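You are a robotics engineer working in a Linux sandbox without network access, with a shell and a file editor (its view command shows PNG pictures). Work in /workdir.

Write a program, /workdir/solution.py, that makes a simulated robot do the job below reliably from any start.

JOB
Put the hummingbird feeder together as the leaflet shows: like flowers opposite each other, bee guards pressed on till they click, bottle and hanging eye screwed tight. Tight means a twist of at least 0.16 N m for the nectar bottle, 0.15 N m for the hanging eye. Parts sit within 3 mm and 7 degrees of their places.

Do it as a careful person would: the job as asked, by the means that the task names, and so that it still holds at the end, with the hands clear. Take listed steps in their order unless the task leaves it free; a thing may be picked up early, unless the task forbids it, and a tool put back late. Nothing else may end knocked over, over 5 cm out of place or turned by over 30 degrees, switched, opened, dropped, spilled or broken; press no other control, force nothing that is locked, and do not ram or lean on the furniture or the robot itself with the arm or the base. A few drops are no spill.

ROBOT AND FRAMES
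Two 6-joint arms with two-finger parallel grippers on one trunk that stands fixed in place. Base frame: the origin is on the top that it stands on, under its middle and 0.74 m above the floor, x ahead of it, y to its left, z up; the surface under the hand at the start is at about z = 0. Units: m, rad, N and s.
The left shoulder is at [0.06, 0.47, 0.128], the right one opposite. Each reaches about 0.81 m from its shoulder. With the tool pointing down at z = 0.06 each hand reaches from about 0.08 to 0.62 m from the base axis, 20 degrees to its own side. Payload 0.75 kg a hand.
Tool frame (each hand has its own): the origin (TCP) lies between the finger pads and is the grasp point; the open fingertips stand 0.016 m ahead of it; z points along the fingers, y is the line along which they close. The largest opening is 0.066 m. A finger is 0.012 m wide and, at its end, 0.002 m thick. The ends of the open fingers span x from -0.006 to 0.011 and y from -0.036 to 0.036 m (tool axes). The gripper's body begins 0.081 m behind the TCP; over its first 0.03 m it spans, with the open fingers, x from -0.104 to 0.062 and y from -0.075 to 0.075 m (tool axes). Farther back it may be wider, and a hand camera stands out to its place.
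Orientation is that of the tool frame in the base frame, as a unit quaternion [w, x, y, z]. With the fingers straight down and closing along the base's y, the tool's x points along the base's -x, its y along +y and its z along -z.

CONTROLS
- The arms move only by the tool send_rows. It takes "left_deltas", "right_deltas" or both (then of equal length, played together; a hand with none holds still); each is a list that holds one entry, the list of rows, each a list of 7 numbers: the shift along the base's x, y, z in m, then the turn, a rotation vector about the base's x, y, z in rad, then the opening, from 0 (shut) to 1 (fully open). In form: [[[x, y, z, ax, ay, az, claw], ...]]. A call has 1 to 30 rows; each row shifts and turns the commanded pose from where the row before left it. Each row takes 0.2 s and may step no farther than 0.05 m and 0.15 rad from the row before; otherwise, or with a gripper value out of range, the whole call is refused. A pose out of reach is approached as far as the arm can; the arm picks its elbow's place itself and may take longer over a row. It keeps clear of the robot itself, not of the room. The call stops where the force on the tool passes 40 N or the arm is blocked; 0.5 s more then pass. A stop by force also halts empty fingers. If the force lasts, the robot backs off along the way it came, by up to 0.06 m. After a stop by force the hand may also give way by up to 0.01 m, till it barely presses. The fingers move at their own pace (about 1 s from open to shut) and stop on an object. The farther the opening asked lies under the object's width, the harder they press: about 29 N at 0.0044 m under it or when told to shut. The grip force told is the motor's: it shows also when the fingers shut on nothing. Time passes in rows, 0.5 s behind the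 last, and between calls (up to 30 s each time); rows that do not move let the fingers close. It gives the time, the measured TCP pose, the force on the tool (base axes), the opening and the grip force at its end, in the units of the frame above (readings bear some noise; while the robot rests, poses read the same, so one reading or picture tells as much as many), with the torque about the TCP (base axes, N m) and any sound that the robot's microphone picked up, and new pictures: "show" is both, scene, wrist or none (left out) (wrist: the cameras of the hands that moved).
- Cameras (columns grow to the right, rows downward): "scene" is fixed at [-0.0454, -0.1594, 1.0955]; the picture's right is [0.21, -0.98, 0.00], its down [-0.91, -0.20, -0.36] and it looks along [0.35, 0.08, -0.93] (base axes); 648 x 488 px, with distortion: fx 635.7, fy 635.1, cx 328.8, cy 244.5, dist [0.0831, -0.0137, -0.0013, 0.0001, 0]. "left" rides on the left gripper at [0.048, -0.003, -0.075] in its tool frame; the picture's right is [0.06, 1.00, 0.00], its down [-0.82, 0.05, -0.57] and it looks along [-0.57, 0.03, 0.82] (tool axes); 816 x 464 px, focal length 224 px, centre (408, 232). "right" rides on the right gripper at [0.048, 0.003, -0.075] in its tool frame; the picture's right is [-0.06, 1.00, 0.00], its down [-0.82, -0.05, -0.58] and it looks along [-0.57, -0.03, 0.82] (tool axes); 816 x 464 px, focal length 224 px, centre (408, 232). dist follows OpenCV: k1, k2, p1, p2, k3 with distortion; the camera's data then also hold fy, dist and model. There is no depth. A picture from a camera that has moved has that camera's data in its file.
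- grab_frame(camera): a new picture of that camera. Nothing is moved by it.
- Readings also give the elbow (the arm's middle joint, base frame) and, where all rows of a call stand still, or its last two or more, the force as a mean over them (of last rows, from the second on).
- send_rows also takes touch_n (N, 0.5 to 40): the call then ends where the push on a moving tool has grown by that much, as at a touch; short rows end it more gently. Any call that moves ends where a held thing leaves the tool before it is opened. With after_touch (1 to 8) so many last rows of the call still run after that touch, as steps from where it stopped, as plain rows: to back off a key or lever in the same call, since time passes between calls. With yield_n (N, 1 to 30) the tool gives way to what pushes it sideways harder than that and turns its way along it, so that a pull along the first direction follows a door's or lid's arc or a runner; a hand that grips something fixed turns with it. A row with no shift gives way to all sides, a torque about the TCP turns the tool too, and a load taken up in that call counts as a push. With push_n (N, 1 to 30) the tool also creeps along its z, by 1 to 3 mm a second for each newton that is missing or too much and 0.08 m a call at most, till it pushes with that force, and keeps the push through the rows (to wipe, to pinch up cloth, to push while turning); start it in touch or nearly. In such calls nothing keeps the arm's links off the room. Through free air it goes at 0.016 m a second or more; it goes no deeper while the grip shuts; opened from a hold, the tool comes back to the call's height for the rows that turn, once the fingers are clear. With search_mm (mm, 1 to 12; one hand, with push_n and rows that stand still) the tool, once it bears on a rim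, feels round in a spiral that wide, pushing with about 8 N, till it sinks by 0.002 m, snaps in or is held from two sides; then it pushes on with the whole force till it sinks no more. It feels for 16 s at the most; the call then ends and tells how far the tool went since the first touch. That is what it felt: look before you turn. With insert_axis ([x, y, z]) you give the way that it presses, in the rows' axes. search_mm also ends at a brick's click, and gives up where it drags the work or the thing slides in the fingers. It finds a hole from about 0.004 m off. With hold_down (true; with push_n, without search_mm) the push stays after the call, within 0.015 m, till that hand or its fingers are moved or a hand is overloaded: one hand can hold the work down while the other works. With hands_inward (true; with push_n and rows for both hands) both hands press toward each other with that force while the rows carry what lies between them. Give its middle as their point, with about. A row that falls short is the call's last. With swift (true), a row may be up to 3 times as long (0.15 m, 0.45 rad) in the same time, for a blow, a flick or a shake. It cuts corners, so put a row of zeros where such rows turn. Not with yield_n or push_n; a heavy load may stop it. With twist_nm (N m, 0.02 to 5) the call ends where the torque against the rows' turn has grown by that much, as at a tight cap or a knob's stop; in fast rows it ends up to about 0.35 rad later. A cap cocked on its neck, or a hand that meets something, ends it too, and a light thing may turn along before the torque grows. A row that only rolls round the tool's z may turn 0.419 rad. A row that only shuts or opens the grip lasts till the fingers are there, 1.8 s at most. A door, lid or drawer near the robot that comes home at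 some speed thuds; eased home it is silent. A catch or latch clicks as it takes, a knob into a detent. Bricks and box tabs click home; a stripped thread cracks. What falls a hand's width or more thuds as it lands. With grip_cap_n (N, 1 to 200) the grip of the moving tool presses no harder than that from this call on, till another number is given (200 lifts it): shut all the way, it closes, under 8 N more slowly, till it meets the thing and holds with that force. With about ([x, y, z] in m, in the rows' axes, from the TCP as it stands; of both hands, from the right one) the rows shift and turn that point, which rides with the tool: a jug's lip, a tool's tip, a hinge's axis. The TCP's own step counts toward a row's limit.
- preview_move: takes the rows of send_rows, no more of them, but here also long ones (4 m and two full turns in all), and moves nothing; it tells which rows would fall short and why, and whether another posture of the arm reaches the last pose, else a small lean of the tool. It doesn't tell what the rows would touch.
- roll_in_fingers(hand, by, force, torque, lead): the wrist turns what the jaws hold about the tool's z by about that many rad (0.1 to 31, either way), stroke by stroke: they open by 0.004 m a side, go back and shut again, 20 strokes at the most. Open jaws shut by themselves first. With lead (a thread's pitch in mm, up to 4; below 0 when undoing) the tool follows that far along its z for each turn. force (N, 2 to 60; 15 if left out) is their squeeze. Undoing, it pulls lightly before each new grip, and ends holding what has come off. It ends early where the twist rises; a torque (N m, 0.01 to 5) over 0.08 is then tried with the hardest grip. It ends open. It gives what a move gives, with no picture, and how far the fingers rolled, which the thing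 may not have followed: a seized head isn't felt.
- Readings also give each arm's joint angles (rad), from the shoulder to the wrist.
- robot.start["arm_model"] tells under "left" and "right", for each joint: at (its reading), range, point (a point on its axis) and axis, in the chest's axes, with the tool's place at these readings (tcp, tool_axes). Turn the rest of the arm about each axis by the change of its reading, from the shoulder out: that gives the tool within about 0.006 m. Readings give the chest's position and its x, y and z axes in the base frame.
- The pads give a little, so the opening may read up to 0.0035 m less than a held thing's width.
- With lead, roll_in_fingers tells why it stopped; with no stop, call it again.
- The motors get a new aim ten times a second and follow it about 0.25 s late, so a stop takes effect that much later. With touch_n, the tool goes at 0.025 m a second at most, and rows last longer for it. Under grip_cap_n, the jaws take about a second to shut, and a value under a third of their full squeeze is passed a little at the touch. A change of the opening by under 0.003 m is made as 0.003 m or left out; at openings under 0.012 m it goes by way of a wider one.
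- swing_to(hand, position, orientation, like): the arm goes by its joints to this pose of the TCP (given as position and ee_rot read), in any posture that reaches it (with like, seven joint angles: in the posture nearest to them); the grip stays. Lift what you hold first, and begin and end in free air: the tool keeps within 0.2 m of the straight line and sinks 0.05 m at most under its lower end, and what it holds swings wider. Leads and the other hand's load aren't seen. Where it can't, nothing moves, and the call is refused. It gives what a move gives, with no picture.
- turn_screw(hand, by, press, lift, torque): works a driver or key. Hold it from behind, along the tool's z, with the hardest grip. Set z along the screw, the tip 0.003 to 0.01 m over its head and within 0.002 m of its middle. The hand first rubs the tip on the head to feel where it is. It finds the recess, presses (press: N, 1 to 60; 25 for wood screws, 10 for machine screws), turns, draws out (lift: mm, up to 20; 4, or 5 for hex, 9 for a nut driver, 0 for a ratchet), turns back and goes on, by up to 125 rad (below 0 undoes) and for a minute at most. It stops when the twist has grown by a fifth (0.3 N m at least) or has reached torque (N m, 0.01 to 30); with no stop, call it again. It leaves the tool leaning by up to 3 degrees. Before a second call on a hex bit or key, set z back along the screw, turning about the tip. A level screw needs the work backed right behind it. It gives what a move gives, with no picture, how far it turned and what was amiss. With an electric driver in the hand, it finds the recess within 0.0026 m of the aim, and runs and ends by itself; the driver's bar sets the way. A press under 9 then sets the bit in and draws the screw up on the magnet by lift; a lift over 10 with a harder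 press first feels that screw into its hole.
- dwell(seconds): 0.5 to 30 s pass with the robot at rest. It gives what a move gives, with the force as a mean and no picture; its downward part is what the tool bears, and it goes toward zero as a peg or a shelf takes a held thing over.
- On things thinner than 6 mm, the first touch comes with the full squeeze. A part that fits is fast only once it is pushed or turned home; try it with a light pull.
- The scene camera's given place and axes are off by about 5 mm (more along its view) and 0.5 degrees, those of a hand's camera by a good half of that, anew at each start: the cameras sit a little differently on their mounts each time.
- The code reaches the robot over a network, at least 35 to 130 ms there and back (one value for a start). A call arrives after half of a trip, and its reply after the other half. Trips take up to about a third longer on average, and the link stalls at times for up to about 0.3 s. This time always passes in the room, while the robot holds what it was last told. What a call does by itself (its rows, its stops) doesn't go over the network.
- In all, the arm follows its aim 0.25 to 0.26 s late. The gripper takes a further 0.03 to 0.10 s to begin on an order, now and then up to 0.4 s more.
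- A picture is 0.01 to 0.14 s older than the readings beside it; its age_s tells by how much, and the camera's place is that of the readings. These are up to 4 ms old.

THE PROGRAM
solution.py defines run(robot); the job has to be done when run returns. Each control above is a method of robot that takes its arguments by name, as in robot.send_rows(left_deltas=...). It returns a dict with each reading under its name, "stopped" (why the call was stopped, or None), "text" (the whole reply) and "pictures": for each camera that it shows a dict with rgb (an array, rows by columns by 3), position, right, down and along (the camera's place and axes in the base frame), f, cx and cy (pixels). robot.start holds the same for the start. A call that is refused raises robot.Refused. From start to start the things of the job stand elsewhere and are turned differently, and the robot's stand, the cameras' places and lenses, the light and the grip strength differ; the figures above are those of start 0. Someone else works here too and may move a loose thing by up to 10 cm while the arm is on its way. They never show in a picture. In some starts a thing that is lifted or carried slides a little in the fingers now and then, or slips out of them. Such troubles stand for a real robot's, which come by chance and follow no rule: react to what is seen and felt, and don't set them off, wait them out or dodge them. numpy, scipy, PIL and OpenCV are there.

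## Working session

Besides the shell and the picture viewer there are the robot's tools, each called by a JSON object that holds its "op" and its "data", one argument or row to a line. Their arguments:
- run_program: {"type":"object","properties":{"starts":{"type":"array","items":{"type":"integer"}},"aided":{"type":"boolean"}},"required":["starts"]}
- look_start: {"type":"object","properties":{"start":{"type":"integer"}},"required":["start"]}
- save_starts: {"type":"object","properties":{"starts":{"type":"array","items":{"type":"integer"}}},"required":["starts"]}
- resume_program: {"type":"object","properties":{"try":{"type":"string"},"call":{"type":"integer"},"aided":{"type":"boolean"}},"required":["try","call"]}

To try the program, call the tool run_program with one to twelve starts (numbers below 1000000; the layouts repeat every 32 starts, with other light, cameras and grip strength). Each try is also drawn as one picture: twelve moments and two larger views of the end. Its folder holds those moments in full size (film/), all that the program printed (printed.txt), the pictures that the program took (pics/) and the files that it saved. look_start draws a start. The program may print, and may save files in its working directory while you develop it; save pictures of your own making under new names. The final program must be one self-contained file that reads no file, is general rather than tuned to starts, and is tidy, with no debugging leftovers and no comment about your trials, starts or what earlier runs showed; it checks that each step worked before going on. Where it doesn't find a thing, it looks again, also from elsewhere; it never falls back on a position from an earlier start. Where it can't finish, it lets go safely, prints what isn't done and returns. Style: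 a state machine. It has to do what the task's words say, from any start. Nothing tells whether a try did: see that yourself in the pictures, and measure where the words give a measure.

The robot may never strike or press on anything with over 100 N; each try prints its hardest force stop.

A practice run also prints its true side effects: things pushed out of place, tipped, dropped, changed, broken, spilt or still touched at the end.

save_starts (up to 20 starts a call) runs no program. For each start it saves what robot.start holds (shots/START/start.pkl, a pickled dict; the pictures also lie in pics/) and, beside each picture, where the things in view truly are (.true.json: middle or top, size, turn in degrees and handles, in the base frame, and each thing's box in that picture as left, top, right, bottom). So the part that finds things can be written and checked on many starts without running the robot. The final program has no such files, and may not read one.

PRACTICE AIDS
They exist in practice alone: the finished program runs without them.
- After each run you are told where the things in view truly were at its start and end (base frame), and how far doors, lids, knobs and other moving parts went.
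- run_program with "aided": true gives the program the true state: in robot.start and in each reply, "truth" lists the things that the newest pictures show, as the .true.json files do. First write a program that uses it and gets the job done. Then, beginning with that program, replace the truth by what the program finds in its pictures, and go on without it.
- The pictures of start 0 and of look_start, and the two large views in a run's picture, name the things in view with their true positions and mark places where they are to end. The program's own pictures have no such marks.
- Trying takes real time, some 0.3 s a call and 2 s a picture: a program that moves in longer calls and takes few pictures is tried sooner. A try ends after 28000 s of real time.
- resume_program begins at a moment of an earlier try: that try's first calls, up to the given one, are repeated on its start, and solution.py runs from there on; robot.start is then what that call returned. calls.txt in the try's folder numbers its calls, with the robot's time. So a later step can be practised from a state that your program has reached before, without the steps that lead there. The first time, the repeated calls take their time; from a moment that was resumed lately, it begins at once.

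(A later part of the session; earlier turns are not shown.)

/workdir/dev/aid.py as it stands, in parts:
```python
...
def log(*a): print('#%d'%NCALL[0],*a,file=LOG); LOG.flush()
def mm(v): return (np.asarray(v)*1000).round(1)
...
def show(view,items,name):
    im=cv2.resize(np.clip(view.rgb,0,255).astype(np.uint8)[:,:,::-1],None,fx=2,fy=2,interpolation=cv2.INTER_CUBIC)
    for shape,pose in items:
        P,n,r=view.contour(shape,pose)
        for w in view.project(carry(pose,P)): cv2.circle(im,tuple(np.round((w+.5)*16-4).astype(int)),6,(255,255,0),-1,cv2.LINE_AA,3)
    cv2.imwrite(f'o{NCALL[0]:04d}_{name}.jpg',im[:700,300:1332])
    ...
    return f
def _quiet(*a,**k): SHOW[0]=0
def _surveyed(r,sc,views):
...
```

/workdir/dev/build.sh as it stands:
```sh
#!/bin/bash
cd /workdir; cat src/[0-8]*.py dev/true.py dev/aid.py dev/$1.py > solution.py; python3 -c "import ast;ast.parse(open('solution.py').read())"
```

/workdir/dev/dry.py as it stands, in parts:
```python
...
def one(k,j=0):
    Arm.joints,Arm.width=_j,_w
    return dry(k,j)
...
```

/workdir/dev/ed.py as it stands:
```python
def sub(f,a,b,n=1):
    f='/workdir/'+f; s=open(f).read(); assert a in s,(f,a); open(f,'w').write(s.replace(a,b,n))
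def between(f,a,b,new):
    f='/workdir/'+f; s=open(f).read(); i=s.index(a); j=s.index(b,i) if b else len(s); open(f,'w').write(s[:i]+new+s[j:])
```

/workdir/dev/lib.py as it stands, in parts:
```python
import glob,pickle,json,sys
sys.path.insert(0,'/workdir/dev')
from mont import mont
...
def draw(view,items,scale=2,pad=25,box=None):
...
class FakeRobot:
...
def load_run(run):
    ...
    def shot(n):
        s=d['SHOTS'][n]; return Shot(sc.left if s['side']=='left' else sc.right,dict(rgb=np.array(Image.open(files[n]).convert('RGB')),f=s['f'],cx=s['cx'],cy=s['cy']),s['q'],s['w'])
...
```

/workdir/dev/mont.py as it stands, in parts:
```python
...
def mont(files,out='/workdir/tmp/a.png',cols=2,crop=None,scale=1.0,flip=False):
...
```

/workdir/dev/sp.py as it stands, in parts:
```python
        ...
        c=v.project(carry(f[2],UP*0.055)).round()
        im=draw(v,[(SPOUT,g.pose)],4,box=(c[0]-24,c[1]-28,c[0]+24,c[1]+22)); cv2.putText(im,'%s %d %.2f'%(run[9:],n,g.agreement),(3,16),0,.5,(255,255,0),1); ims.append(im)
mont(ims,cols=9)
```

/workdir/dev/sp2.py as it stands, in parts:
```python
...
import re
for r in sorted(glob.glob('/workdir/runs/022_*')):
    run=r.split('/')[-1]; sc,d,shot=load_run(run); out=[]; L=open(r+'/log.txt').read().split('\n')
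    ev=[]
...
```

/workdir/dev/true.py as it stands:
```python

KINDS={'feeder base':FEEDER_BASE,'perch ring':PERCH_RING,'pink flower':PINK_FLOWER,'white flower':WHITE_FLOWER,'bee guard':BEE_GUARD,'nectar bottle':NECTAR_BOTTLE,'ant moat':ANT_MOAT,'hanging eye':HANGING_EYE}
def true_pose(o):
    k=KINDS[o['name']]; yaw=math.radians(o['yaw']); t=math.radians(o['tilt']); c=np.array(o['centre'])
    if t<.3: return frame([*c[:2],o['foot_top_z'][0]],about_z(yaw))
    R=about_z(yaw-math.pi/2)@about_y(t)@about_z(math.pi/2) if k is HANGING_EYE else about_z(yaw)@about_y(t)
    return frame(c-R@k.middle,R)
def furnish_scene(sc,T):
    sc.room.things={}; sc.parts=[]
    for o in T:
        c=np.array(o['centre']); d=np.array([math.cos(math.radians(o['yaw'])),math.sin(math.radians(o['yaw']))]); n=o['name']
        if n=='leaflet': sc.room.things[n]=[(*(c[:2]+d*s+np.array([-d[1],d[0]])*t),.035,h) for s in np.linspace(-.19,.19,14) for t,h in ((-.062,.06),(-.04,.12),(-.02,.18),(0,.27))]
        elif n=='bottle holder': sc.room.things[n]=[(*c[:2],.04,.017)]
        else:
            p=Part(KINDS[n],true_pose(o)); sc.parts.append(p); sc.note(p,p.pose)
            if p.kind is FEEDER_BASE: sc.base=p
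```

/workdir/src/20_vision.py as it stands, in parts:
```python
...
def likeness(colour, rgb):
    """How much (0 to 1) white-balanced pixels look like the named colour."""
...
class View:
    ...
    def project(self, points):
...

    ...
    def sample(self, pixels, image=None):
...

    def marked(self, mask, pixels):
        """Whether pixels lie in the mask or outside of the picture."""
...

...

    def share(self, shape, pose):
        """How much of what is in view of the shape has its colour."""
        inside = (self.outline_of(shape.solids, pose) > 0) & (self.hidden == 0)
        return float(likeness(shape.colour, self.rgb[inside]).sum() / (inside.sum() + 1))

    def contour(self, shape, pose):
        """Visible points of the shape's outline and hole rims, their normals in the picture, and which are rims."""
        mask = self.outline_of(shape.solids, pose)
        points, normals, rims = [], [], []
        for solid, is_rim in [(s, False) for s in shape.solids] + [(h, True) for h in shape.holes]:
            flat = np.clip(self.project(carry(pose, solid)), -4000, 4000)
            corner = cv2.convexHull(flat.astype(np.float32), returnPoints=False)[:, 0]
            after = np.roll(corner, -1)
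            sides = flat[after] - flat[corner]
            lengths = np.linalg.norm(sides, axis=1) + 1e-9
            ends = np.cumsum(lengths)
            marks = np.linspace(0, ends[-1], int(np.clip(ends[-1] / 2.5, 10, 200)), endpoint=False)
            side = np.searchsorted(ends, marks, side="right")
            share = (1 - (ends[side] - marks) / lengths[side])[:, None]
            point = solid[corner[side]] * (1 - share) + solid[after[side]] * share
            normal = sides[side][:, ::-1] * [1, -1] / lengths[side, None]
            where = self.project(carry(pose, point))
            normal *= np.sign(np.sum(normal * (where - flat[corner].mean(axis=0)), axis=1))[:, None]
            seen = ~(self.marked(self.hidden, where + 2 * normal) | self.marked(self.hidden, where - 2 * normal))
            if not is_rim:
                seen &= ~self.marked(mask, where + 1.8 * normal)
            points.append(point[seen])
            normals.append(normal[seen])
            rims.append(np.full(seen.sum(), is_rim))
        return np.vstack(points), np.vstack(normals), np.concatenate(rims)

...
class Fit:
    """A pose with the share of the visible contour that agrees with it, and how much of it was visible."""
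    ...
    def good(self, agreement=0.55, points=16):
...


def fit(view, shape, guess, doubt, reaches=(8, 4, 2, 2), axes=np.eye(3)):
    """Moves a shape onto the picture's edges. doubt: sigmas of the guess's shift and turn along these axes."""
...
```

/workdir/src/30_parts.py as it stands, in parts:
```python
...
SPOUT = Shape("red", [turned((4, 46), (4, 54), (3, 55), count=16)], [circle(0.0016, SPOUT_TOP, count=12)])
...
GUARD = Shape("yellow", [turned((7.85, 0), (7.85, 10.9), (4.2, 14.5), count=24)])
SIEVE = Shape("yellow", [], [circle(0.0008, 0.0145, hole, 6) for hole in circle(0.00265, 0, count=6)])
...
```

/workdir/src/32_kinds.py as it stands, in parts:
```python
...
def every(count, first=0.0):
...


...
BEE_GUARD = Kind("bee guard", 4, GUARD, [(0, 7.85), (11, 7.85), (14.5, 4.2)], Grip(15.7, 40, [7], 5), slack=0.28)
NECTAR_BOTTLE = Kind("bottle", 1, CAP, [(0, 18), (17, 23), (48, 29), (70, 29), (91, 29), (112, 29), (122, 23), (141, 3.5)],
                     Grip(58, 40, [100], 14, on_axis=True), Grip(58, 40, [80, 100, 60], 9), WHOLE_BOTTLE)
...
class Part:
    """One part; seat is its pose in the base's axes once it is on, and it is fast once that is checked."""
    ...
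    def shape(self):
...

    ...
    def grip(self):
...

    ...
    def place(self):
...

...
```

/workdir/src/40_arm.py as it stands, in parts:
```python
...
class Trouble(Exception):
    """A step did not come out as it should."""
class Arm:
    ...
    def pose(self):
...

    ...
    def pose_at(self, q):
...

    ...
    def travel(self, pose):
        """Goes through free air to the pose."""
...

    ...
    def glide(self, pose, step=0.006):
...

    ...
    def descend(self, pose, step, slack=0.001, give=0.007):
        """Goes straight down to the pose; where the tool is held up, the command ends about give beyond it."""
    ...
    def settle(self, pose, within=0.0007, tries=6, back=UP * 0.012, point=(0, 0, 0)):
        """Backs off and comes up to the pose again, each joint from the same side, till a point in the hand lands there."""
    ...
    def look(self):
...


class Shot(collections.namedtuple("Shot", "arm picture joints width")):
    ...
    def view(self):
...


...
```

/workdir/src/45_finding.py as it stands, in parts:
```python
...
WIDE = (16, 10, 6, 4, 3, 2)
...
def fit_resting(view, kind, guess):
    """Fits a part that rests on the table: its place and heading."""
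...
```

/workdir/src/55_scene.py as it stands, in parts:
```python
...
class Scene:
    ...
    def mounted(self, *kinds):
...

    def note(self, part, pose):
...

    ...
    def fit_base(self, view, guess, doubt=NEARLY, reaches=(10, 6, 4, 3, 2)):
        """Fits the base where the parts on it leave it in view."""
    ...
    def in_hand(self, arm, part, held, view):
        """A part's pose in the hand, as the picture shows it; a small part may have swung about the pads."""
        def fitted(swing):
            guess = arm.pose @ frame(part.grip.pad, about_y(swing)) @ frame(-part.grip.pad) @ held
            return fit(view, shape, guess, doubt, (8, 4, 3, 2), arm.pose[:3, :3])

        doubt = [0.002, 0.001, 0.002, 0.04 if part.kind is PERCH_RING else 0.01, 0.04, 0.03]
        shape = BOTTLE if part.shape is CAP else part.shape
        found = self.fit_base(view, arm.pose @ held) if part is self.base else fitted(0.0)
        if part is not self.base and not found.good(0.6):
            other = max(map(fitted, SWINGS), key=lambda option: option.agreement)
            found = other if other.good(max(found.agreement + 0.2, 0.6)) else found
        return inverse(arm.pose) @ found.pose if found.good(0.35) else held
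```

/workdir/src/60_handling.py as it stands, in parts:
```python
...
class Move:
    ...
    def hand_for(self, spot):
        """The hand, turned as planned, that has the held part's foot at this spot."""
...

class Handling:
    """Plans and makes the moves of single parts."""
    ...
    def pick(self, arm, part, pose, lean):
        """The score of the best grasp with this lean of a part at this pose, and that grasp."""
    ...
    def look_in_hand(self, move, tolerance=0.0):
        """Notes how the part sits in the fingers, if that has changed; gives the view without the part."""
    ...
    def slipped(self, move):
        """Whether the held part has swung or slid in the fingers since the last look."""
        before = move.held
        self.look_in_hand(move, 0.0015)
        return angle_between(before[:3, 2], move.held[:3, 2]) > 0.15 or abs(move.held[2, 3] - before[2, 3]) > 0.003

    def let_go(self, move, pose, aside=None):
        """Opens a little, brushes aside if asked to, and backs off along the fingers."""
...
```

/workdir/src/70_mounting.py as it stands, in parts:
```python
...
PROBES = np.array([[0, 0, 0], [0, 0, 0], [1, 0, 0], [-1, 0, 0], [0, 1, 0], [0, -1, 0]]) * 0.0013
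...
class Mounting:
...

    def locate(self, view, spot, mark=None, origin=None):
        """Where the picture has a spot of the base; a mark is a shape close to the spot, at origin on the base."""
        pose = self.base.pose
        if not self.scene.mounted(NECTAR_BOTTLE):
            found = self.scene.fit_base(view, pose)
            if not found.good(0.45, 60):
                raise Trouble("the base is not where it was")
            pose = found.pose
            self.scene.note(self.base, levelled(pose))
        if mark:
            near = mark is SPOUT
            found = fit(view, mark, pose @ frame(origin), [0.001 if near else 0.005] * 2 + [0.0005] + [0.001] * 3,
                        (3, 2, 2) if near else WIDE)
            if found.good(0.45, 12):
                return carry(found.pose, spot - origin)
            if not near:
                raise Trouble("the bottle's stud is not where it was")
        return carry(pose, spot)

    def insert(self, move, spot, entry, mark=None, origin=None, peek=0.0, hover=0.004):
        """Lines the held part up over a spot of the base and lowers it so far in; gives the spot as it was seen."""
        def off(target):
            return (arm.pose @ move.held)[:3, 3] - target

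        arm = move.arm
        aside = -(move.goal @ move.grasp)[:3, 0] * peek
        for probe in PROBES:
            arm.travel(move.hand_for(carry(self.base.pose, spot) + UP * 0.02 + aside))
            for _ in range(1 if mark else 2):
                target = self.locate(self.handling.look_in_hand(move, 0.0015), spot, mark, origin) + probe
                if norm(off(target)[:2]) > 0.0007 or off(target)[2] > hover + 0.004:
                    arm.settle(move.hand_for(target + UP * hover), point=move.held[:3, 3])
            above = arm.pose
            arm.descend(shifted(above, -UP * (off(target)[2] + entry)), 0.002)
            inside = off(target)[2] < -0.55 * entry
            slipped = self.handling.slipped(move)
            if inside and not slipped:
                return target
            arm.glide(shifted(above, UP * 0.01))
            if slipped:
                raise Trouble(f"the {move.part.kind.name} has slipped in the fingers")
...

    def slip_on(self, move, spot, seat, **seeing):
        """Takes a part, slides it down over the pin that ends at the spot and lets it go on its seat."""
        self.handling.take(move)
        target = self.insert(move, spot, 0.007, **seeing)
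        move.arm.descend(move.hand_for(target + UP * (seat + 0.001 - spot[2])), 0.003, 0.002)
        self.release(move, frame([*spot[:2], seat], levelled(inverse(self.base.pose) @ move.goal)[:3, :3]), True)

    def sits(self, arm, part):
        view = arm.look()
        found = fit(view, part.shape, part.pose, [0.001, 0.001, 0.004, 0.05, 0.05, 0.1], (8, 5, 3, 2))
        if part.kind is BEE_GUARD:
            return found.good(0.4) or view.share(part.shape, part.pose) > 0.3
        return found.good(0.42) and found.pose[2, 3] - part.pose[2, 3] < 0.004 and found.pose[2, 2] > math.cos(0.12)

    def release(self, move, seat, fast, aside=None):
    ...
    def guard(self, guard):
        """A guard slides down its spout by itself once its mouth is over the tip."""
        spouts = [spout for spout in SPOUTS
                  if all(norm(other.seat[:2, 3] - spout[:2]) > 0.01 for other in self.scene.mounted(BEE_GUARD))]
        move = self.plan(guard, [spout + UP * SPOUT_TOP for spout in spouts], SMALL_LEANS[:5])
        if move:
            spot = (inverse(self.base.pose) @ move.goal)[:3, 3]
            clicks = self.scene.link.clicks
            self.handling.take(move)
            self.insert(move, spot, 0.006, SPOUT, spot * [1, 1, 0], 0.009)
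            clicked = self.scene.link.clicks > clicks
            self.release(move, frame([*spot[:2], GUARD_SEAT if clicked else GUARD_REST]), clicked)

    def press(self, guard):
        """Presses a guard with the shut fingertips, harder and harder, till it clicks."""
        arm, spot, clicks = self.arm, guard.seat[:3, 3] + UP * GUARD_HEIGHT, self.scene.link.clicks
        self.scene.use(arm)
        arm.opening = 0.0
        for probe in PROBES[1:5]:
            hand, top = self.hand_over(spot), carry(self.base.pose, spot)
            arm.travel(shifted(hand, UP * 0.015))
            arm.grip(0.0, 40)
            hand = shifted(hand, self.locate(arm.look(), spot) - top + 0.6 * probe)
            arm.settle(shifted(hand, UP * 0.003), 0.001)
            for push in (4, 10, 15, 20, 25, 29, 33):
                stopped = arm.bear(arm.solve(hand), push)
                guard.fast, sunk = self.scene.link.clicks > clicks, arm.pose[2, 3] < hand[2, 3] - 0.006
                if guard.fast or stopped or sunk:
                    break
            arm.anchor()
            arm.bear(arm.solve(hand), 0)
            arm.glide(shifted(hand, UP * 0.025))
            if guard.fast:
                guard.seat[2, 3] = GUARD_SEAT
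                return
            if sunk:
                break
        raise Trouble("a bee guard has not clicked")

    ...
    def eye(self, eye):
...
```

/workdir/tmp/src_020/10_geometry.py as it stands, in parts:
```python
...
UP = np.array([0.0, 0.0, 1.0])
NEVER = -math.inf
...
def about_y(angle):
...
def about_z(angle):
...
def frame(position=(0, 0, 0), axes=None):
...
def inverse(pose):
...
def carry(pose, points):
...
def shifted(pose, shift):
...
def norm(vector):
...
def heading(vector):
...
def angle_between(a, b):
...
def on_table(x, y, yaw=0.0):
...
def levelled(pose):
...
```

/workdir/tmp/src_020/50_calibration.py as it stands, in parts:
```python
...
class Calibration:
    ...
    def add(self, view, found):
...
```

```bash
cd /workdir; cat > tmp/p.py <<'EOF'
import sys; sys.path.insert(0,'/workdir/dev')
from ed import *
between('src/70_mounting.py','    def locate(','    def slip_on(','''    def locate(self, view, spot, mark=None, origin=None):
        """Where the picture has a spot of the base; a mark is a shape close to the spot, at origin on the base."""
        if self.scene.mounted(NECTAR_BOTTLE):
            found = fit(view, mark, self.base.pose @ frame(origin), [0.005, 0.005, 0.0005] + [0.001] * 3, WIDE)
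            if not found.good(0.45, 12):
                raise Trouble("the bottle's stud is not where it was")
            return carry(found.pose, spot - origin)
        found = self.scene.fit_base(view, self.base.pose)
        if not found.good(0.45, 60):
            raise Trouble("the base is not where it was")
        self.scene.note(self.base, levelled(found.pose))
        close = fit_holes(view, mark, found.pose @ frame(origin), 0.006) if mark else Fit(None)
        if not close.good(0.7, 12):
            return carry(found.pose, spot)
        seen = carry(close.pose, spot - origin)
        self.scene.note(self.base, on_table(*self.base.place, heading(seen - carry(found.pose, UP * spot[2])) - heading(spot)))
        return seen

    def insert(self, move, spot, entry, mark=None, origin=None, peek=0.0, hover=0.004):
        """Lines the held part up over a spot of the base and lowers it so far in; gives the spot as it was seen."""
        def off(target):
            return (arm.pose @ move.held)[:3, 3] - target

        arm = move.arm
        for attempt, probe in enumerate(PROBES):
            aside = -(move.goal @ move.grasp)[:3, 0] * (peek + 0.004 * (attempt % 2) * (peek > 0))
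            arm.travel(move.hand_for(carry(self.base.pose, spot) + UP * 0.02 + aside))
            for _ in range(1 if mark else 2):
                target = self.locate(self.handling.look_in_hand(move, 0.0015), spot, mark, origin) + probe
                if norm(off(target)[:2]) > 0.0007 or off(target)[2] > hover + 0.004:
                    arm.settle(move.hand_for(target + UP * hover), point=move.held[:3, 3])
            above = arm.pose
            arm.descend(shifted(above, -UP * (off(target)[2] + entry)), 0.002)
            depth, slipped = -off(target)[2], self.handling.slipped(move)
            if depth > 0.55 * entry and not slipped:
                return target
            arm.glide(shifted(above, UP * 0.01))
            if slipped:
                raise Trouble(f"the {move.part.kind.name} has slipped in the fingers")
            if depth < -0.0035:
                raise Trouble(f"something is in the {move.part.kind.name}'s way")
        raise Trouble(f"the {move.part.kind.name} does not go in")

''')
sub('src/70_mounting.py','''        found = fit(view, part.shape, part.pose, [0.001, 0.001, 0.004, 0.05, 0.05, 0.1], (8, 5, 3, 2))
        if part.kind is BEE_GUARD:
            return found.good(0.4) or view.share(part.shape, part.pose) > 0.3
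''','''        if part.kind is BEE_GUARD:
            return fit_holes(view, SIEVE, part.pose, 0.005).good(0.7)
        found = fit(view, part.shape, part.pose, [0.001, 0.001, 0.004, 0.05, 0.05, 0.1], (8, 5, 3, 2))
''')
sub('src/70_mounting.py','self.insert(move, spot, 0.006, SPOUT, spot * [1, 1, 0], 0.009)','self.insert(move, spot, 0.006, SPOUT, spot * [1, 1, 0], 0.013)')
sub('src/70_mounting.py','''            arm.travel(shifted(hand, UP * 0.015))
            arm.grip(0.0, 40)
            hand = shifted(hand, self.locate(arm.look(), spot) - top + 0.6 * probe)
''','''            arm.travel(shifted(hand, UP * 0.015 - hand[:3, 0] * 0.01))
            arm.grip(0.0, 40)
            hand = shifted(hand, self.locate(arm.look(), spot, SIEVE, guard.seat[:3, 3]) - top + 0.6 * probe)
''')
between('src/55_scene.py','        def fitted(swing):','        doubt = [0.002','''        def fitted(swing):
            guess = arm.pose @ frame(part.grip.pad, about_y(swing)) @ frame(-part.grip.pad) @ held
            if shape is GUARD:
                return fit_holes(view, SIEVE, guess, 0.0025)
            return fit(view, shape, guess, doubt, (8, 4, 3, 2), arm.pose[:3, :3])

''')
sub('src/60_handling.py','''        before = move.held
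        self.look_in_hand(move, 0.0015)
        return angle_between(before[:3, 2], move.held[:3, 2]) > 0.15 or abs(move.held[2, 3] - before[2, 3]) > 0.003
''','''        before = move.held
        self.look_in_hand(move, 0.0015)
        slide = carry(move.held @ inverse(before), move.grip.pad) - move.grip.pad
        return angle_between(before[:3, 2], move.held[:3, 2]) > 0.15 or norm(slide * [1.5, 0, 1]) > 0.003
''')
between('src/20_vision.py','    def share(','    def contour(','')
sub('dev/aid.py','def _quiet(','''_fh=fit_holes
def fit_holes(view,shape,guess,reach):
    f=_fh(view,shape,guess,reach); name='spout' if shape is SPOUT else 'sieve'
    if SHOW[0]: FITS.append((NCALL[0],shape.colour,guess,f.pose,f.agreement)); show(view,[(SPOUT if shape is SPOUT else GUARD,f.pose)],name); log('     fit',name,'%.2f/%d'%(f.agreement,f.points),mm(f.pose[:3,3]-guess[:3,3]))
    return f
def _quiet(''')
EOF
python3 tmp/p.py; grep -n "share(" src/*.py; cd dev; cat > sp3.py <<'EOF'
# sieve fit in the pictures after release
from lib import *
ims=[]
for r in sorted(glob.glob('/workdir/runs/022_*')):
    run=r.split('/')[-1]; sc,d,shot=load_run(run); out=[]
    for l in open(r+'/log.txt'):
        if ' ON bee guard' in l:
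            n=int(l.split()[0][1:]); f=[f for f in d['FITS'] if f[0]==n and f[1]=='yellow'][-1]; v=shot(n).view()
            g=fit_holes(v,SIEVE,f[2],0.005); out.append('%.2f %s'%(g.agreement,((g.pose-f[2])[:2,3]*1000).round(1)))
            c=v.project(carry(f[2],UP*0.01)).round()
            im=draw(v,[(GUARD,g.pose)],3,box=(c[0]-34,c[1]-34,c[0]+34,c[1]+34)); cv2.putText(im,'%s %d %.2f'%(run[9:],n,g.agreement),(3,16),0,.5,(255,255,0),1); ims.append(im)
    print(run,out)
mont(ims,cols=8)
EOF
OMP_NUM_THREADS=1 python3 sp3.py
```

```text
022_start32 ['1.00 [-0.3  0.8]', '0.69 [-0.5  1. ]', '0.36 [2.8 2.6]']
022_start45 ['0.81 [0.7 1.2]', '0.92 [-1.2  0.1]', '1.00 [-0.2 -0.4]', '1.00 [-0.4  0.2]']
022_start49 ['0.67 [-1.5  0.3]', '1.00 [-0.8  0.5]', '0.67 [-0.3  2.7]', '0.22 [-5.6  0.2]']
022_start60 ['0.72 [0.6 0.8]', '0.56 [-0.2 -0.1]', '1.00 [-1.2 -0.3]', '1.00 [-0.1  0.4]']
022_start67 ['1.00 [-0.2 -0.6]', '1.00 [-0.7 -1.1]', '1.00 [-0.7  0.9]', '1.00 [-0.9 -0.5]']
022_start74 ['1.00 [-1.  -1.7]', '1.00 [-0.  -1.6]', '1.00 [0.1 0.8]', '1.00 [0.6 2.5]']
```

View /workdir/tmp/a.png

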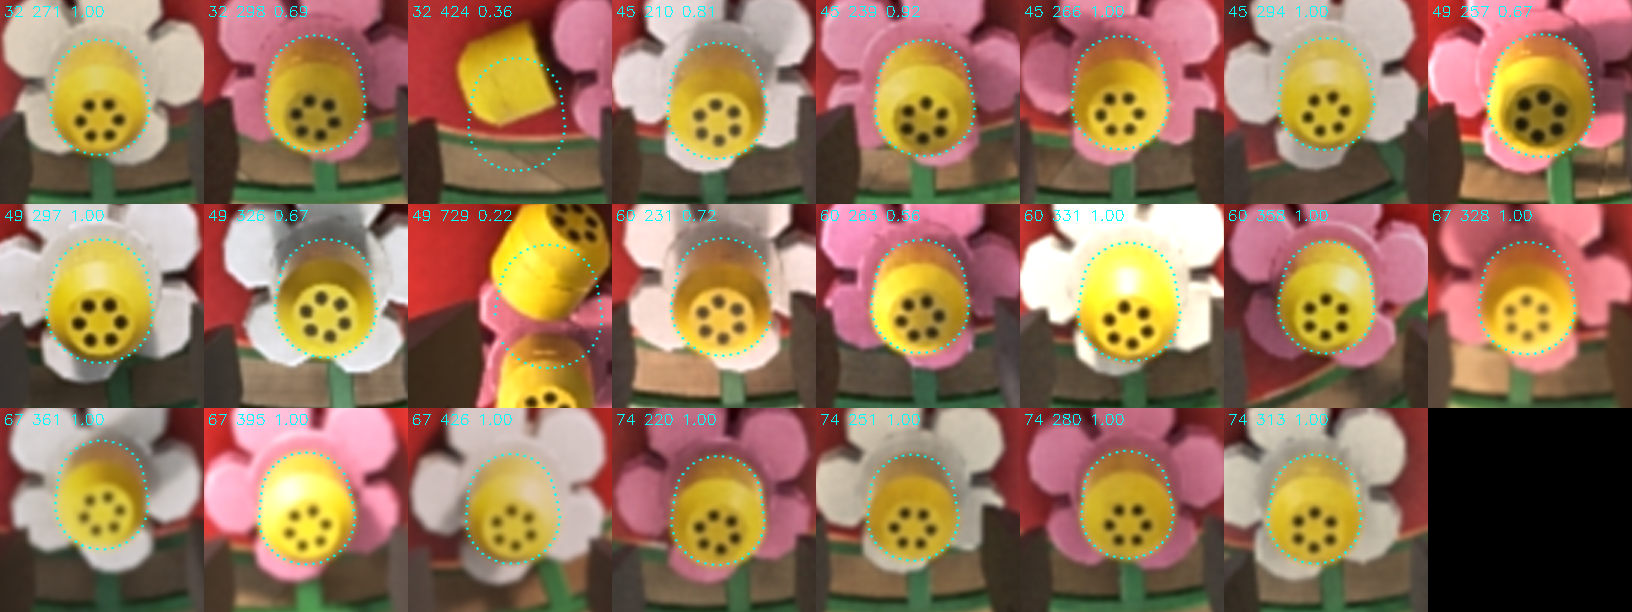

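```bash
cd /workdir; cat > tmp/p.py <<'EOF'
import sys; sys.path.insert(0,'/workdir/dev')
from ed import *
between('src/45_finding.py','def fit_holes(','def fit_resting(','''def fit_holes(view, shape, guess, reach):
    """Shifts a small part across its axis till its holes lie on dark spots; a lone one must be ringed by its colour."""
    light, like = np.log(view.rgb.max(axis=-1) + 15), likeness(shape.colour, view.rgb)
    rims, steps = np.array(shape.holes), np.arange(-reach, reach, 0.0002)
    shifts, middles = np.stack(np.meshgrid(steps, steps, [0.0]), -1).reshape(-1, 1, 3), rims.mean(axis=1, keepdims=True)
    lone, best = len(rims) == 1, (NEVER, None)
    for spin in [0.0] if lone else every(6) / len(rims):
        rings = [(middles + (rims - middles) * size).reshape(-1, 3) @ about_z(spin) for size in (0.55, 1.5)]
        inner, outer = (view.project(carry(guess, shifts + ring)) for ring in rings)
        darker = np.clip(view.sample(outer, light) - view.sample(inner, light), 0.0, 1.0) * ~view.marked(view.hidden, outer)
        tinted = (view.sample(outer, like) - view.sample(inner, like)) * lone
        scores = np.mean(np.sqrt(darker) * (0.5 + tinted), axis=1)
        k = np.argmax(scores)
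        found = Fit(guess @ frame(shifts[k, 0]), np.mean((darker[k] > 0.12) & (tinted[k] > -0.05)), darker.shape[1])
        best = max(best, (scores[k], found), key=lambda option: option[0])
    return best[1]


''')
EOF
python3 tmp/p.py; cd dev; OMP_NUM_THREADS=1 python3 sp3.py; cat > gh3.py <<'EOF'
# all in-hand guard pictures of run 022/020, sequentially
from lib import *
for r in sorted(glob.glob('/workdir/runs/02[02]_*')):
    run=r.split('/')[-1]; sc,d,shot=load_run(run); out=[]; seen=set(); held=None; part=Part(BEE_GUARD,np.eye(4))
    takes={int(l.split()[0][1:]) for l in open(r+'/log.txt') if '   held [' in l}
    for f in d['FITS']:
        n=f[0]
        if f[1]!='yellow' or n in seen or n not in d['SHOTS'] or d['SHOTS'][n]['w']>.018: continue
        seen.add(n); s=shot(n); H=s.arm.pose_at(s.joints)
        class A: pose=H
        if n in takes: held=inverse(H)@f[2]; out.append('|')
        h=sc.in_hand(A,part,held,s.view()); g=fit_holes(s.view(),SIEVE,H@h,.0006)
        sl=carry(h@inverse(held),part.grip.pad)-part.grip.pad
        out.append('%d:%.1f/%d%s'%(n,sl[0]*1000,math.degrees(angle_between(h[:3,2],held[:3,2])),'' if g.agreement>.85 else '?%.2f'%g.agreement))
        if n in takes or norm((h-held)[:3,3])>.0015: held=h
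    print(run,' '.join(out))
EOF
OMP_NUM_THREADS=1 python3 gh3.py
```

```text
022_start32 ['1.00 [-0.3  0.8]', '1.00 [-0.3  1.2]', '0.39 [2.6 2.8]']
022_start45 ['1.00 [0.5 1. ]', '1.00 [-1.2  0.1]', '1.00 [-0.2 -0.4]', '1.00 [-0.4  0.2]']
022_start49 ['1.00 [-1.5  0.3]', '1.00 [-0.8  0.5]', '1.00 [-0.3  2.7]', '0.22 [-5.7  0.1]']
022_start60 ['1.00 [0.6 0.8]', '1.00 [-0.1  0.2]', '1.00 [-1.2 -0.3]', '1.00 [-0.1  0.4]']
022_start67 ['1.00 [-0.2 -0.6]', '1.00 [-0.7 -1.1]', '1.00 [-0.7  0.9]', '1.00 [-0.9 -0.5]']
022_start74 ['1.00 [-1.  -1.7]', '1.00 [-0.  -1.6]', '1.00 [0.1 0.8]', '1.00 [0.6 2.5]']
020_start0 
020_start13 
020_start22 | 93:-0.3/0 95:-0.1/0 | 246:-0.6/0 248:-0.1/0 | 278:0.5/0 280:-0.1/0 | 309:-0.1/0 311:-0.1/0 320:-0.3/0 331:-0.3/0 343:-0.7/0 351:-0.7/0 364:-0.7/0 374:-0.7/0 | 416:-0.3/0 418:-0.1/0 | 446:-0.1/0 448:0.1/0
020_start28 | 217:-0.1/0 219:0.1/0 | 244:0.3/0 246:-0.0/0 | 298:0.3/0 300:-0.1/0 | 328:0.1/0 330:0.1/0
020_start3 | 221:0.5/0 223:-0.1/0 235:0.1/0 | 315:0.3/0 317:-0.1/0 | 352:0.3/0 354:0.1/0 | 386:0.3/0 388:-0.1/0
020_start7 | 199:-0.8/0 201:-0.0/0 | 226:-1.2/0 228:0.1/0 | 255:-0.6/0 257:0.5/0 269:0.8/0 | 297:-0.5/0 299:-0.1/0
022_start32 | 259:0.5/0 261:-0.1/0 268:-0.1/0 | 288:0.5/0 290:-0.1/0 295:-0.1/0 | 318:0.9/0 320:-0.1/0 326:0.3/0 330:0.3/0 | 374:0.5/0 376:-0.1/0 382:-0.1/0 385:-0.1/0 389:-0.1/0 392:-0.1/0 397:-0.1/0 400:-0.1/0 404:-0.1/0 407:-0.1/0 413:-0.1/0 416:-0.1/0 421:-0.1/0
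022_start45 | 199:0.9/0 201:0.1/0 207:0.1/0 | 228:0.5/0 230:-0.1/0 236:-0.1/0 | 256:0.7/0 258:-0.1/0 263:-0.1/0 | 284:-0.0/0 286:0.0/0 291:0.2/0
022_start49 | 233:0.9/0 235:0.1/0 244:0.1/0 247:0.1/0 254:0.1/0 | 283:0.1/0 285:0.1/0 294:0.3/0 | 317:0.5/0 319:-0.1/0 323:-0.1/0 | 345:0.5/0 347:0.1/0 353:1.1/0 357:1.3/0 | 404:0.5/0 406:-0.1/0 413:0.3/0 417:0.3/0 | 459:0.5/0 461:0.1/0 467:-0.1/0 471:-0.1/0 | 516:1.1/0 518:0.1/0 526:-0.1/0 529:-0.1/0 536:-0.1/0 539:-0.1/0 542:-0.3/0 545:-0.3/0 548:-0.3/0 551:-0.3/0 556:-0.5/0 560:-0.3/0 | 604:0.9/0 606:-0.1/0 610:-0.1/0 613:-0.1/0 618:-0.1/0 621:-0.1/0 625:-0.1/0 628:-0.1/0 635:-0.5/0 638:-0.5/0 643:-0.5/0 647:-0.5/0 | 693:0.7/0 695:0.1/0 700:-0.3/0 703:-0.3/0 711:1.5/0 714:0.1/0 717:0.3/0 720:0.3/0 726:-0.7/35
022_start60 | 219:-0.1/0 221:-0.1/0 228:-0.1/0 | 251:0.5/0 253:-0.1/0 260:-0.1/0 | 320:-0.1/0 322:-0.0/0 328:-0.1/0 | 349:0.1/0 351:-0.1/0 355:-0.1/0
022_start67 | 255:0.5/0 257:-0.1/0 265:0.5/0 269:0.7/0 | 312:0.7/0 314:0.1/0 325:-0.1/0 | 347:0.1/0 349:0.9/0 358:1.1/0 | 382:0.3/0 384:-0.1/0 392:-0.1/0 | 415:0.7/0 417:-0.1/0 423:-0.1/0
022_start74 | 209:-0.5/0 211:-0.1/0 217:0.7/0 | 240:-0.3/0 242:-0.1/0 248:-0.1/0 | 269:-0.3/0 271:-0.1/0 277:-0.1/0 | 299:-0.5/0 301:-0.1/0 310:0.1/0
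```

```bash
cd /workdir; grep -il "thud\|left the\|slid\|slipped out" runs/0{15,16,18,19,20,21,22}_*/texts.txt | head -30; grep -ih "thud\|left the\|slid\|slipped out" runs/0{18,19,20,21,22}_*/texts.txt | cut -c1-330 | head -20; ls runs/022_start60; cat runs/022_start60/printed.txt | tail
```

```text
runs/019_start13/texts.txt
runs/020_start28/texts.txt
runs/022_start67/texts.txt
#287 send_rows {'right_deltas': 19} [0.4167, -0.3767, 0.1386] [-0.4, 1.3, 1.0] [-0.22, 0.08, -0.12] 0.0 24.3 ['stopped in row 5 (right hand): the held thing left the tool; the commanded pose is now the measured one']
#256 send_rows {'right_deltas': 1} [0.298, -0.0508, 0.0602] [-3.4, -7.7, 3.5] [0.25, -0.21, 0.0] 0.0235 0.4 ['heard: thud']
#188 send_rows {'right_deltas': 30} [0.2647, -0.1515, 0.1461] [-0.4, -0.6, -0.3] [0.31, -0.12, 0.02] 0.0 6.1 ['heard: thud', 'stopped in row 30 (right hand): the held thing left the tool; the commanded pose is now the measured one']
calls.txt
film
film.png
log.txt
o0067_green.jpg
o0069_green.jpg
o0074_green.jpg
o0076_base.jpg
o0076_green.jpg
o0079_base.jpg
o0079_green.jpg
o0085_green.jpg
o0088_white.jpg
o0090_white.jpg
o0096_white.jpg
o0098_white.jpg
o0102_white.jpg
o0105_base.jpg
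o0107_base.jpg
o0113_base.jpg
o0115_base.jpg
o0120_base.jpg
o0122_white.jpg
o0124_white.jpg
o0129_white.jpg
o0131_base.jpg
o0131_white.jpg
o0135_base.jpg
o0135_white.jpg
o0138_white.jpg
o0142_white.jpg
o0144_pink.jpg
o0146_pink.jpg
o0151_pink.jpg
o0153_base.jpg
o0153_pink.jpg
o0159_base.jpg
o0159_pink.jpg
o0162_pink.jpg
o0166_pink.jpg
o0168_white.jpg
o0170_white.jpg
o0175_white.jpg
o0177_base.jpg
o0177_white.jpg
o0180_base.jpg
o0180_white.jpg
o0185_white.jpg
o0189_white.jpg
o0191_pink.jpg
o0193_pink.jpg
o0199_pink.jpg
o0201_base.jpg
o0201_pink.jpg
o0203_base.jpg
o0203_pink.jpg
o0206_pink.jpg
o0210_pink.jpg
o0212_yellow.jpg
o0214_yellow.jpg
o0219_yellow.jpg
o0221_base.jpg
o0221_spout.jpg
o0221_yellow.jpg
o0228_yellow.jpg
o0231_yellow.jpg
o0234_base.jpg
o0244_yellow.jpg
o0246_yellow.jpg
o0251_yellow.jpg
o0253_base.jpg
o0253_spout.jpg
o0253_yellow.jpg
o0260_yellow.jpg
o0263_yellow.jpg
o0266_base.jpg
o0275_yellow.jpg
o0277_yellow.jpg
o0312_yellow.jpg
o0314_yellow.jpg
o0320_yellow.jpg
o0322_base.jpg
o0322_spout.jpg
o0322_yellow.jpg
o0328_yellow.jpg
o0331_yellow.jpg
o0334_base.jpg
o0342_yellow.jpg
o0344_yellow.jpg
o0349_yellow.jpg
o0351_base.jpg
o0351_spout.jpg
o0351_yellow.jpg
o0355_yellow.jpg
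o0358_yellow.jpg
o0361_base.jpg
o0371_glass.jpg
o0373_glass.jpg
o0378_glass.jpg
o0381_glass.jpg
o0388_cap.jpg
o0390_cap.jpg
o0392_cap.jpg
o0397_glossy red.jpg
o0399_base.jpg
o0399_glossy red.jpg
o0403_base.jpg
o0403_glossy red.jpg
o0405_glossy red.jpg
o0463_cap.jpg
o0465_green.jpg
o0467_green.jpg
o0472_green.jpg
o0474_cap.jpg
o0474_green.jpg
o0479_green.jpg
o0483_green.jpg
o0485_black.jpg
o0487_black.jpg
o0492_black.jpg
o0494_black.jpg
o0498_black.jpg
o0500_black.jpg
o0502_black.jpg
o0507_black.jpg
o0509_black.jpg
o0513_black.jpg
o0516_black.jpg
o0518_black.jpg
o0523_black.jpg
o0525_black.jpg
o0525_stud.jpg
o0528_black.jpg
o0687_black.jpg
pics
printed.txt
rec.pkl
solution.py
texts.txt
GUARDS: the fingers do not hold the bee guard rightly
The feeder is put together.
```

```bash
cd /workdir/dev; cat dry.py dry2.sh true.py; (time OMP_NUM_THREADS=1 python3 dry.py [0] [2] 0) 2>&1 | tail -20
```

```text
# kinematic dry run: perfect arms, no vision
from lib import *
import lib,time,traceback
class Dummy:
    def without(s,*a,**k): return s
    def share(s,*a): return 1
def dry(k,jolt=None,verbose=False):
    job=Job(FakeRobot(k)); sc=job.scene; T=true_things(k); furnish_scene(sc,T); sc.parts.remove(sc.base); job.mounting.base=sc.base; sc.room.things.pop('leaflet',None)
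    o=[o for o in T if o['name']=='leaflet']; o=o[0] if o else dict(centre=[.62,0],yaw=-90); y=math.radians(o['yaw']+90)
    sc.room.put_leaflet(on_table(*o['centre'][:2],y)@frame([-.092,0,0])); rng=np.random.default_rng(k+100*(jolt or 0))
    for p in sc.loose(NECTAR_BOTTLE):
        if not p.upright:
            for _ in range(200):
                P=p.kind.resting(p.place,about_z(rng.uniform(0,6.28))@LYING); c=np.array(p.kind.cylinders(P))
                if (sc.room.margin(c[:,:2],[p])-c[:,2]).min()>.002: sc.note(p,P); break
    if jolt:
        p=([sc.base]*4+sc.parts)[rng.integers(4+len(sc.parts))]
        for _ in range(200):
            a=rng.uniform(0,6.28); P=shifted(p.pose,about_z(a)[:,0]*rng.uniform(.05,.1)); c=np.array(p.kind.cylinders(P))
            if (sc.room.margin(c[:,:2],[p])-c[:,2]).min()>.004 and abs(P[1,3])<.53: sc.note(p,P); break
    Q={a:a.solve(a.home) for a in sc.arms}; M=[]; cur=[None]; gaps=[1]
    for a in sc.arms: a.aim=Q[a]; a.adrift=False; a.lead*=0
    Arm.joints=property(lambda a:Q[a]); Arm.width=property(lambda a:max(a.opening,cur[0].grip.width if cur[0] else 0)); Arm.look=lambda a:Dummy()
    def send(a,aims,free=True,**o):
        for q in aims: assert (q>a.limits[:,0]-.02).all() and (q<a.limits[:,1]+.02).all(),'limit'
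        a.aim=Q[a]=aims[-1]; return 'twist' if 'twist_nm' in o and rng.random()<.4 else None
    Arm.send=send; Arm.bearing=lambda a,q,f:(setattr(a.link,'clicks',a.link.clicks+1),q)[1]; Mounting.tighten=lambda s,q:True
    lib.fit=lambda v,s,g,*a,**k:Fit(g,1,200); lib.fit_resting=lambda v,k,g:Fit(g,1,200)
    def take(h,m): cur[0]=m; M.append(m.part.kind.name.split()[-1][:2]+m.arm.side[0].upper()*(m.arm is sc.left)+('%d'%round(math.degrees(angle_between((m.part.pose@m.grasp)[:3,2],-UP)))).lstrip('0')+('^' if not m.part.upright and m.goal[2,2]>.9 else '' if m.goal[2,3]>.02 and m.part.upright else '>')); _take(h,m)
    Handling.take=take
    st=State.RING; t=time.time()
    try:
        while st is not State.FINISH and len(M)<45: st=getattr(job,st.name.lower())()
    except Trouble as e: M.append(f'TROUBLE {e} base {sc.base.place}')
    except AssertionError as e: M.append('ASSERT '+traceback.format_exc()[-600:])
    return M,time.time()-t,job
_take=Handling.take; _j=Arm.joints; _w=Arm.width
def one(k,j=0):
    Arm.joints,Arm.width=_j,_w
    return dry(k,j)
if __name__=='__main__':
    N=[]
    for j in eval(sys.argv[1]):
      for k in eval(sys.argv[2]):
        M,t,job=one(k,j); N.append(len(M))
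        if len(M)>int(sys.argv[3]) or M[-1][:4] in('TROU','ASSE') or not job.scene.mounted(HANGING_EYE): print(k,j,len(M),'%.0fs'%t,' '.join(m for m in M if len(m)>2),flush=True)
    print('moves',np.mean(N),max(N))
(timeout 570 python3 dry.py $1 "range(0,32,2)" $2 > ../tmp/d0.txt 2>&1 &  timeout 570 python3 dry.py $1 "range(1,32,2)" $2 > ../tmp/d1.txt 2>&1; wait); cat ../tmp/d0.txt ../tmp/d1.txt | cut -c1-230

KINDS={'feeder base':FEEDER_BASE,'perch ring':PERCH_RING,'pink flower':PINK_FLOWER,'white flower':WHITE_FLOWER,'bee guard':BEE_GUARD,'nectar bottle':NECTAR_BOTTLE,'ant moat':ANT_MOAT,'hanging eye':HANGING_EYE}
def true_pose(o):
    k=KINDS[o['name']]; yaw=math.radians(o['yaw']); t=math.radians(o['tilt']); c=np.array(o['centre'])
    if t<.3: return frame([*c[:2],o['foot_top_z'][0]],about_z(yaw))
    R=about_z(yaw-math.pi/2)@about_y(t)@about_z(math.pi/2) if k is HANGING_EYE else about_z(yaw)@about_y(t)
    return frame(c-R@k.middle,R)
def furnish_scene(sc,T):
    sc.room.things={}; sc.parts=[]
    for o in T:
        c=np.array(o['centre']); d=np.array([math.cos(math.radians(o['yaw'])),math.sin(math.radians(o['yaw']))]); n=o['name']
        if n=='leaflet': sc.room.things[n]=[(*(c[:2]+d*s+np.array([-d[1],d[0]])*t),.035,h) for s in np.linspace(-.19,.19,14) for t,h in ((-.062,.06),(-.04,.12),(-.02,.18),(0,.27))]
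        elif n=='bottle holder': sc.room.things[n]=[(*c[:2],.04,.017)]
        else:
            p=Part(KINDS[n],true_pose(o)); sc.parts.append(p); sc.note(p,p.pose)
            if p.kind is FEEDER_BASE: sc.base=p
    def take(h,m): cur[0]=m; M.append(m.part.kind.name.split()[-1][:2]+m.arm.side[0].upper()*(m.arm is sc.left)+('%d'%round(math.degrees(angle_between((m.part.pose@m.grasp)[:3,2],-UP)))).lstrip('0')+('^' if not m.part.upright and m.goal[2,2]>.9 else '' if m.goal[2,3]>.02 and m.part.upright else '>')); _take(h,m)
                                                                                                                                                                                                                                                                                                               ~~~~~^^^^^
  File "/workdir/src/60_handling.py", line 202, in take
    self.look_in_hand(move)
    ~~~~~~~~~~~~~~~~~^^^^^^
  File "/workdir/src/60_handling.py", line 212, in look_in_hand
    held = self.scene.in_hand(move.arm, move.part, move.held, view)
  File "/workdir/src/55_scene.py", line 198, in in_hand
    found = self.fit_base(view, arm.pose @ held) if part is self.base else fitted(0.0)
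                                                                           ~~~~~~^^^^^
  File "/workdir/src/55_scene.py", line 193, in fitted
    return fit_holes(view, SIEVE, guess, 0.0025)
  File "/workdir/src/45_finding.py", line 105, in fit_holes
    light, like = np.log(view.rgb.max(axis=-1) + 15), likeness(shape.colour, view.rgb)
                         ^^^^^^^^
AttributeError: 'Dummy' object has no attribute 'rgb'

real	0m2.319s
user	0m2.240s
sys	0m0.050s
```

```bash
cd /workdir/dev; sed -i 's/lib.fit_resting=lambda v,k,g:Fit(g,1,200)/lib.fit_resting=lambda v,k,g:Fit(g,1,200); lib.fit_holes=lambda v,k,g,r:Fit(g,1,200)/' dry.py; export OMP_NUM_THREADS=1; time bash dry2.sh [0] 17
```

```text
20 0 18 5s riL fl> baL> bo11> fl12 bo46^ mo12> eyL24^
24 0 18 5s riL fl> ba> flL> bo30^ eyL26> ey39^
moves 16.4375 18
7 0 9 1s riL TROUBLE no loose bee guard is to be seen base [ 0.187 -0.019]
23 0 18 7s riL gu> baL> fl12 flL> bo35^ ey24> ey39^
moves 15.5625 18
real	1m34.264s
user	2m54.195s
sys	0m0.253s
```

```bash
cd /workdir/dev; export OMP_NUM_THREADS=1; time bash dry2.sh [1,2,3,4] 20
```

```text
0 1 1 0s TROUBLE there is no place for the base base [0.2904 0.0276]
26 1 1 0s TROUBLE there is no place for the base base [0.3855 0.0579]
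moves 16.03125 19
7 1 9 1s riL TROUBLE no loose bee guard is to be seen base [ 0.187 -0.019]
7 2 10 1s fl> riL TROUBLE no loose bee guard is to be seen base [ 0.2146 -0.0876]
7 3 9 1s riL TROUBLE no loose bee guard is to be seen base [ 0.187 -0.019]
7 4 9 1s riL TROUBLE no loose bee guard is to be seen base [ 0.187 -0.019]
11 4 1 0s TROUBLE there is no place for the base base [ 0.2511 -0.0763]
moves 15.3125 18
real	5m58.183s
user	11m2.499s
sys	0m0.321s
```

```bash
cd /workdir/dev; export OMP_NUM_THREADS=1; cat plot.py | head -30; cat > d3.py <<'EOF'
from dry import *
for k,j in ((0,1),(26,1),(11,4)):
    op,oc=Handling.plan,Handling.clearing
    def plan(s,part,*a,**kw):
        r=op(s,part,*a,**kw); print('  plan',part.kind.name,part.place,part.upright,None if r is None else (r.arm.side,r.goal[:2,3]),'pick',[round(max(s.pick(arm,part,part.pose,l)[0] for l in a[1]),2) for arm in a[0]]); return r
    Handling.plan=plan
    M,t,job=one(k,j); print(k,j,M,job.scene.room.panel[:3,3]); Handling.plan=op
    print([(p.kind.name[:6],p.place.round(3)) for p in job.scene.parts],job.scene.room.things['bottle holder'])
EOF
python3 d3.py | cut -c1-600
```

```text
from lib import *
COL={'base':(0,0,200),'perch ring':(0,140,0),'pink flower':(200,100,255),'white flower':(150,150,150),'bee guard':(0,200,230),'bottle':(200,120,0),'ant moat':(0,200,0),'hanging eye':(0,0,0)}
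def plot(sc,label='',s=380):
    im=np.full((int(.8*s),int(1.2*s),3),255,np.uint8)
    px=lambda x,y:(int((.6-y)*s),int((.7-x)*s))
    for x,y,r,t in FIXTURES: cv2.circle(im,px(x,y),int(r*s),(90,90,90),1)
    for a in sc.arms:
        for r in (.46,.55): cv2.circle(im,px(*a.shoulder[:2]),int(r*s),(220,220,220),1)
    P=carry(sc.room.panel,[[0,-sc.room.half_width,0],[0,sc.room.half_width,0]]); cv2.line(im,px(*P[0,:2]),px(*P[1,:2]),(0,0,0),2)
    for k,cs in sc.room.things.items():
        c=COL[k.kind.name] if isinstance(k,Part) else (60,120,170)
        for x,y,r,t in cs: cv2.circle(im,px(x,y),max(1,int(r*s)),c,1 if r>.025 else -1)
    cv2.putText(im,label,(3,14),0,.5,(0,0,0)); cv2.rectangle(im,(0,0),im.shape[1::-1],(0,0,0)); return im
def sheet(ims,cols=3):
    while len(ims)%cols: ims.append(np.full_like(ims[0],255))
    cv2.imwrite('/workdir/tmp/a.png',np.vstack([np.hstack(ims[i:i+cols]) for i in range(0,len(ims),cols)]))
  plan hanging eye [0.362 0.102] False None pick [-inf, -inf]
  plan hanging eye [0.362 0.102] False None pick [-inf, -inf]
0 1 ['TROUBLE there is no place for the base base [0.2904 0.0276]'] [0.537  0.0054 0.    ]
[('perch ', array([0.296, 0.344])), ('white ', array([ 0.1  , -0.079])), ('pink f', array([0.45 , 0.114])), ('white ', array([ 0.344, -0.413])), ('pink f', array([ 0.477, -0.026])), ('ant mo', array([ 0.531, -0.397])), ('bee gu', array([ 0.414, -0.079])), ('bee gu', array([ 0.495, -0.284])), ('bee gu', array([ 0.334, -0.278])), ('bee gu', array([ 0.338, -0.324])), ('bottle', array([ 0.192, -0.298])), ('hangin', array([0.362, 0.102]))] [(np.float64(0.435), np.float64(-0.19), 0.04, 0.017)]
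  plan hanging eye [ 0.469 -0.002] False None pick [-inf, -inf]
  plan hanging eye [ 0.469 -0.002] False None pick [-inf, -inf]
26 1 ['TROUBLE there is no place for the base base [0.3855 0.0579]'] [ 0.537  -0.0146  0.    ]
[('perch ', array([0.305, 0.282])), ('white ', array([ 0.293, -0.354])), ('pink f', array([ 0.149, -0.115])), ('white ', array([ 0.414, -0.477])), ('pink f', array([ 0.273, -0.279])), ('ant mo', array([ 0.537, -0.287])), ('bee gu', array([ 0.162, -0.246])), ('bee gu', array([ 0.415, -0.391])), ('bee gu', array([ 0.375, -0.263])), ('bee gu', array([ 0.454, -0.124])), ('bottle', array([ 0.277, -0.165])), ('hangin', array([ 0.469, -0.002]))] [(np.float64(0.435), np.float64(-0.19), 0.04, 0.017)]
  plan hanging eye [ 0.352 -0.095] False None pick [-inf, -inf]
  plan hanging eye [ 0.352 -0.095] False None pick [-inf, -inf]
11 4 ['TROUBLE there is no place for the base base [ 0.2511 -0.0763]'] [ 0.477 -0.05   0.   ]
[('perch ', array([0.221, 0.224])), ('white ', array([0.371, 0.031])), ('pink f', array([0.406, 0.172])), ('white ', array([ 0.256, -0.449])), ('pink f', array([ 0.497, -0.35 ])), ('ant mo', array([ 0.352, -0.334])), ('bee gu', array([ 0.344, -0.517])), ('bee gu', array([ 0.423, -0.113])), ('bee gu', array([ 0.151, -0.277])), ('bee gu', array([ 0.188, -0.212])), ('bottle', array([ 0.274, -0.283])), ('hangin', array([ 0.352, -0.095]))] [(np.float64(0.385), np.float64(-0.24), 0.04, 0.017)]
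```

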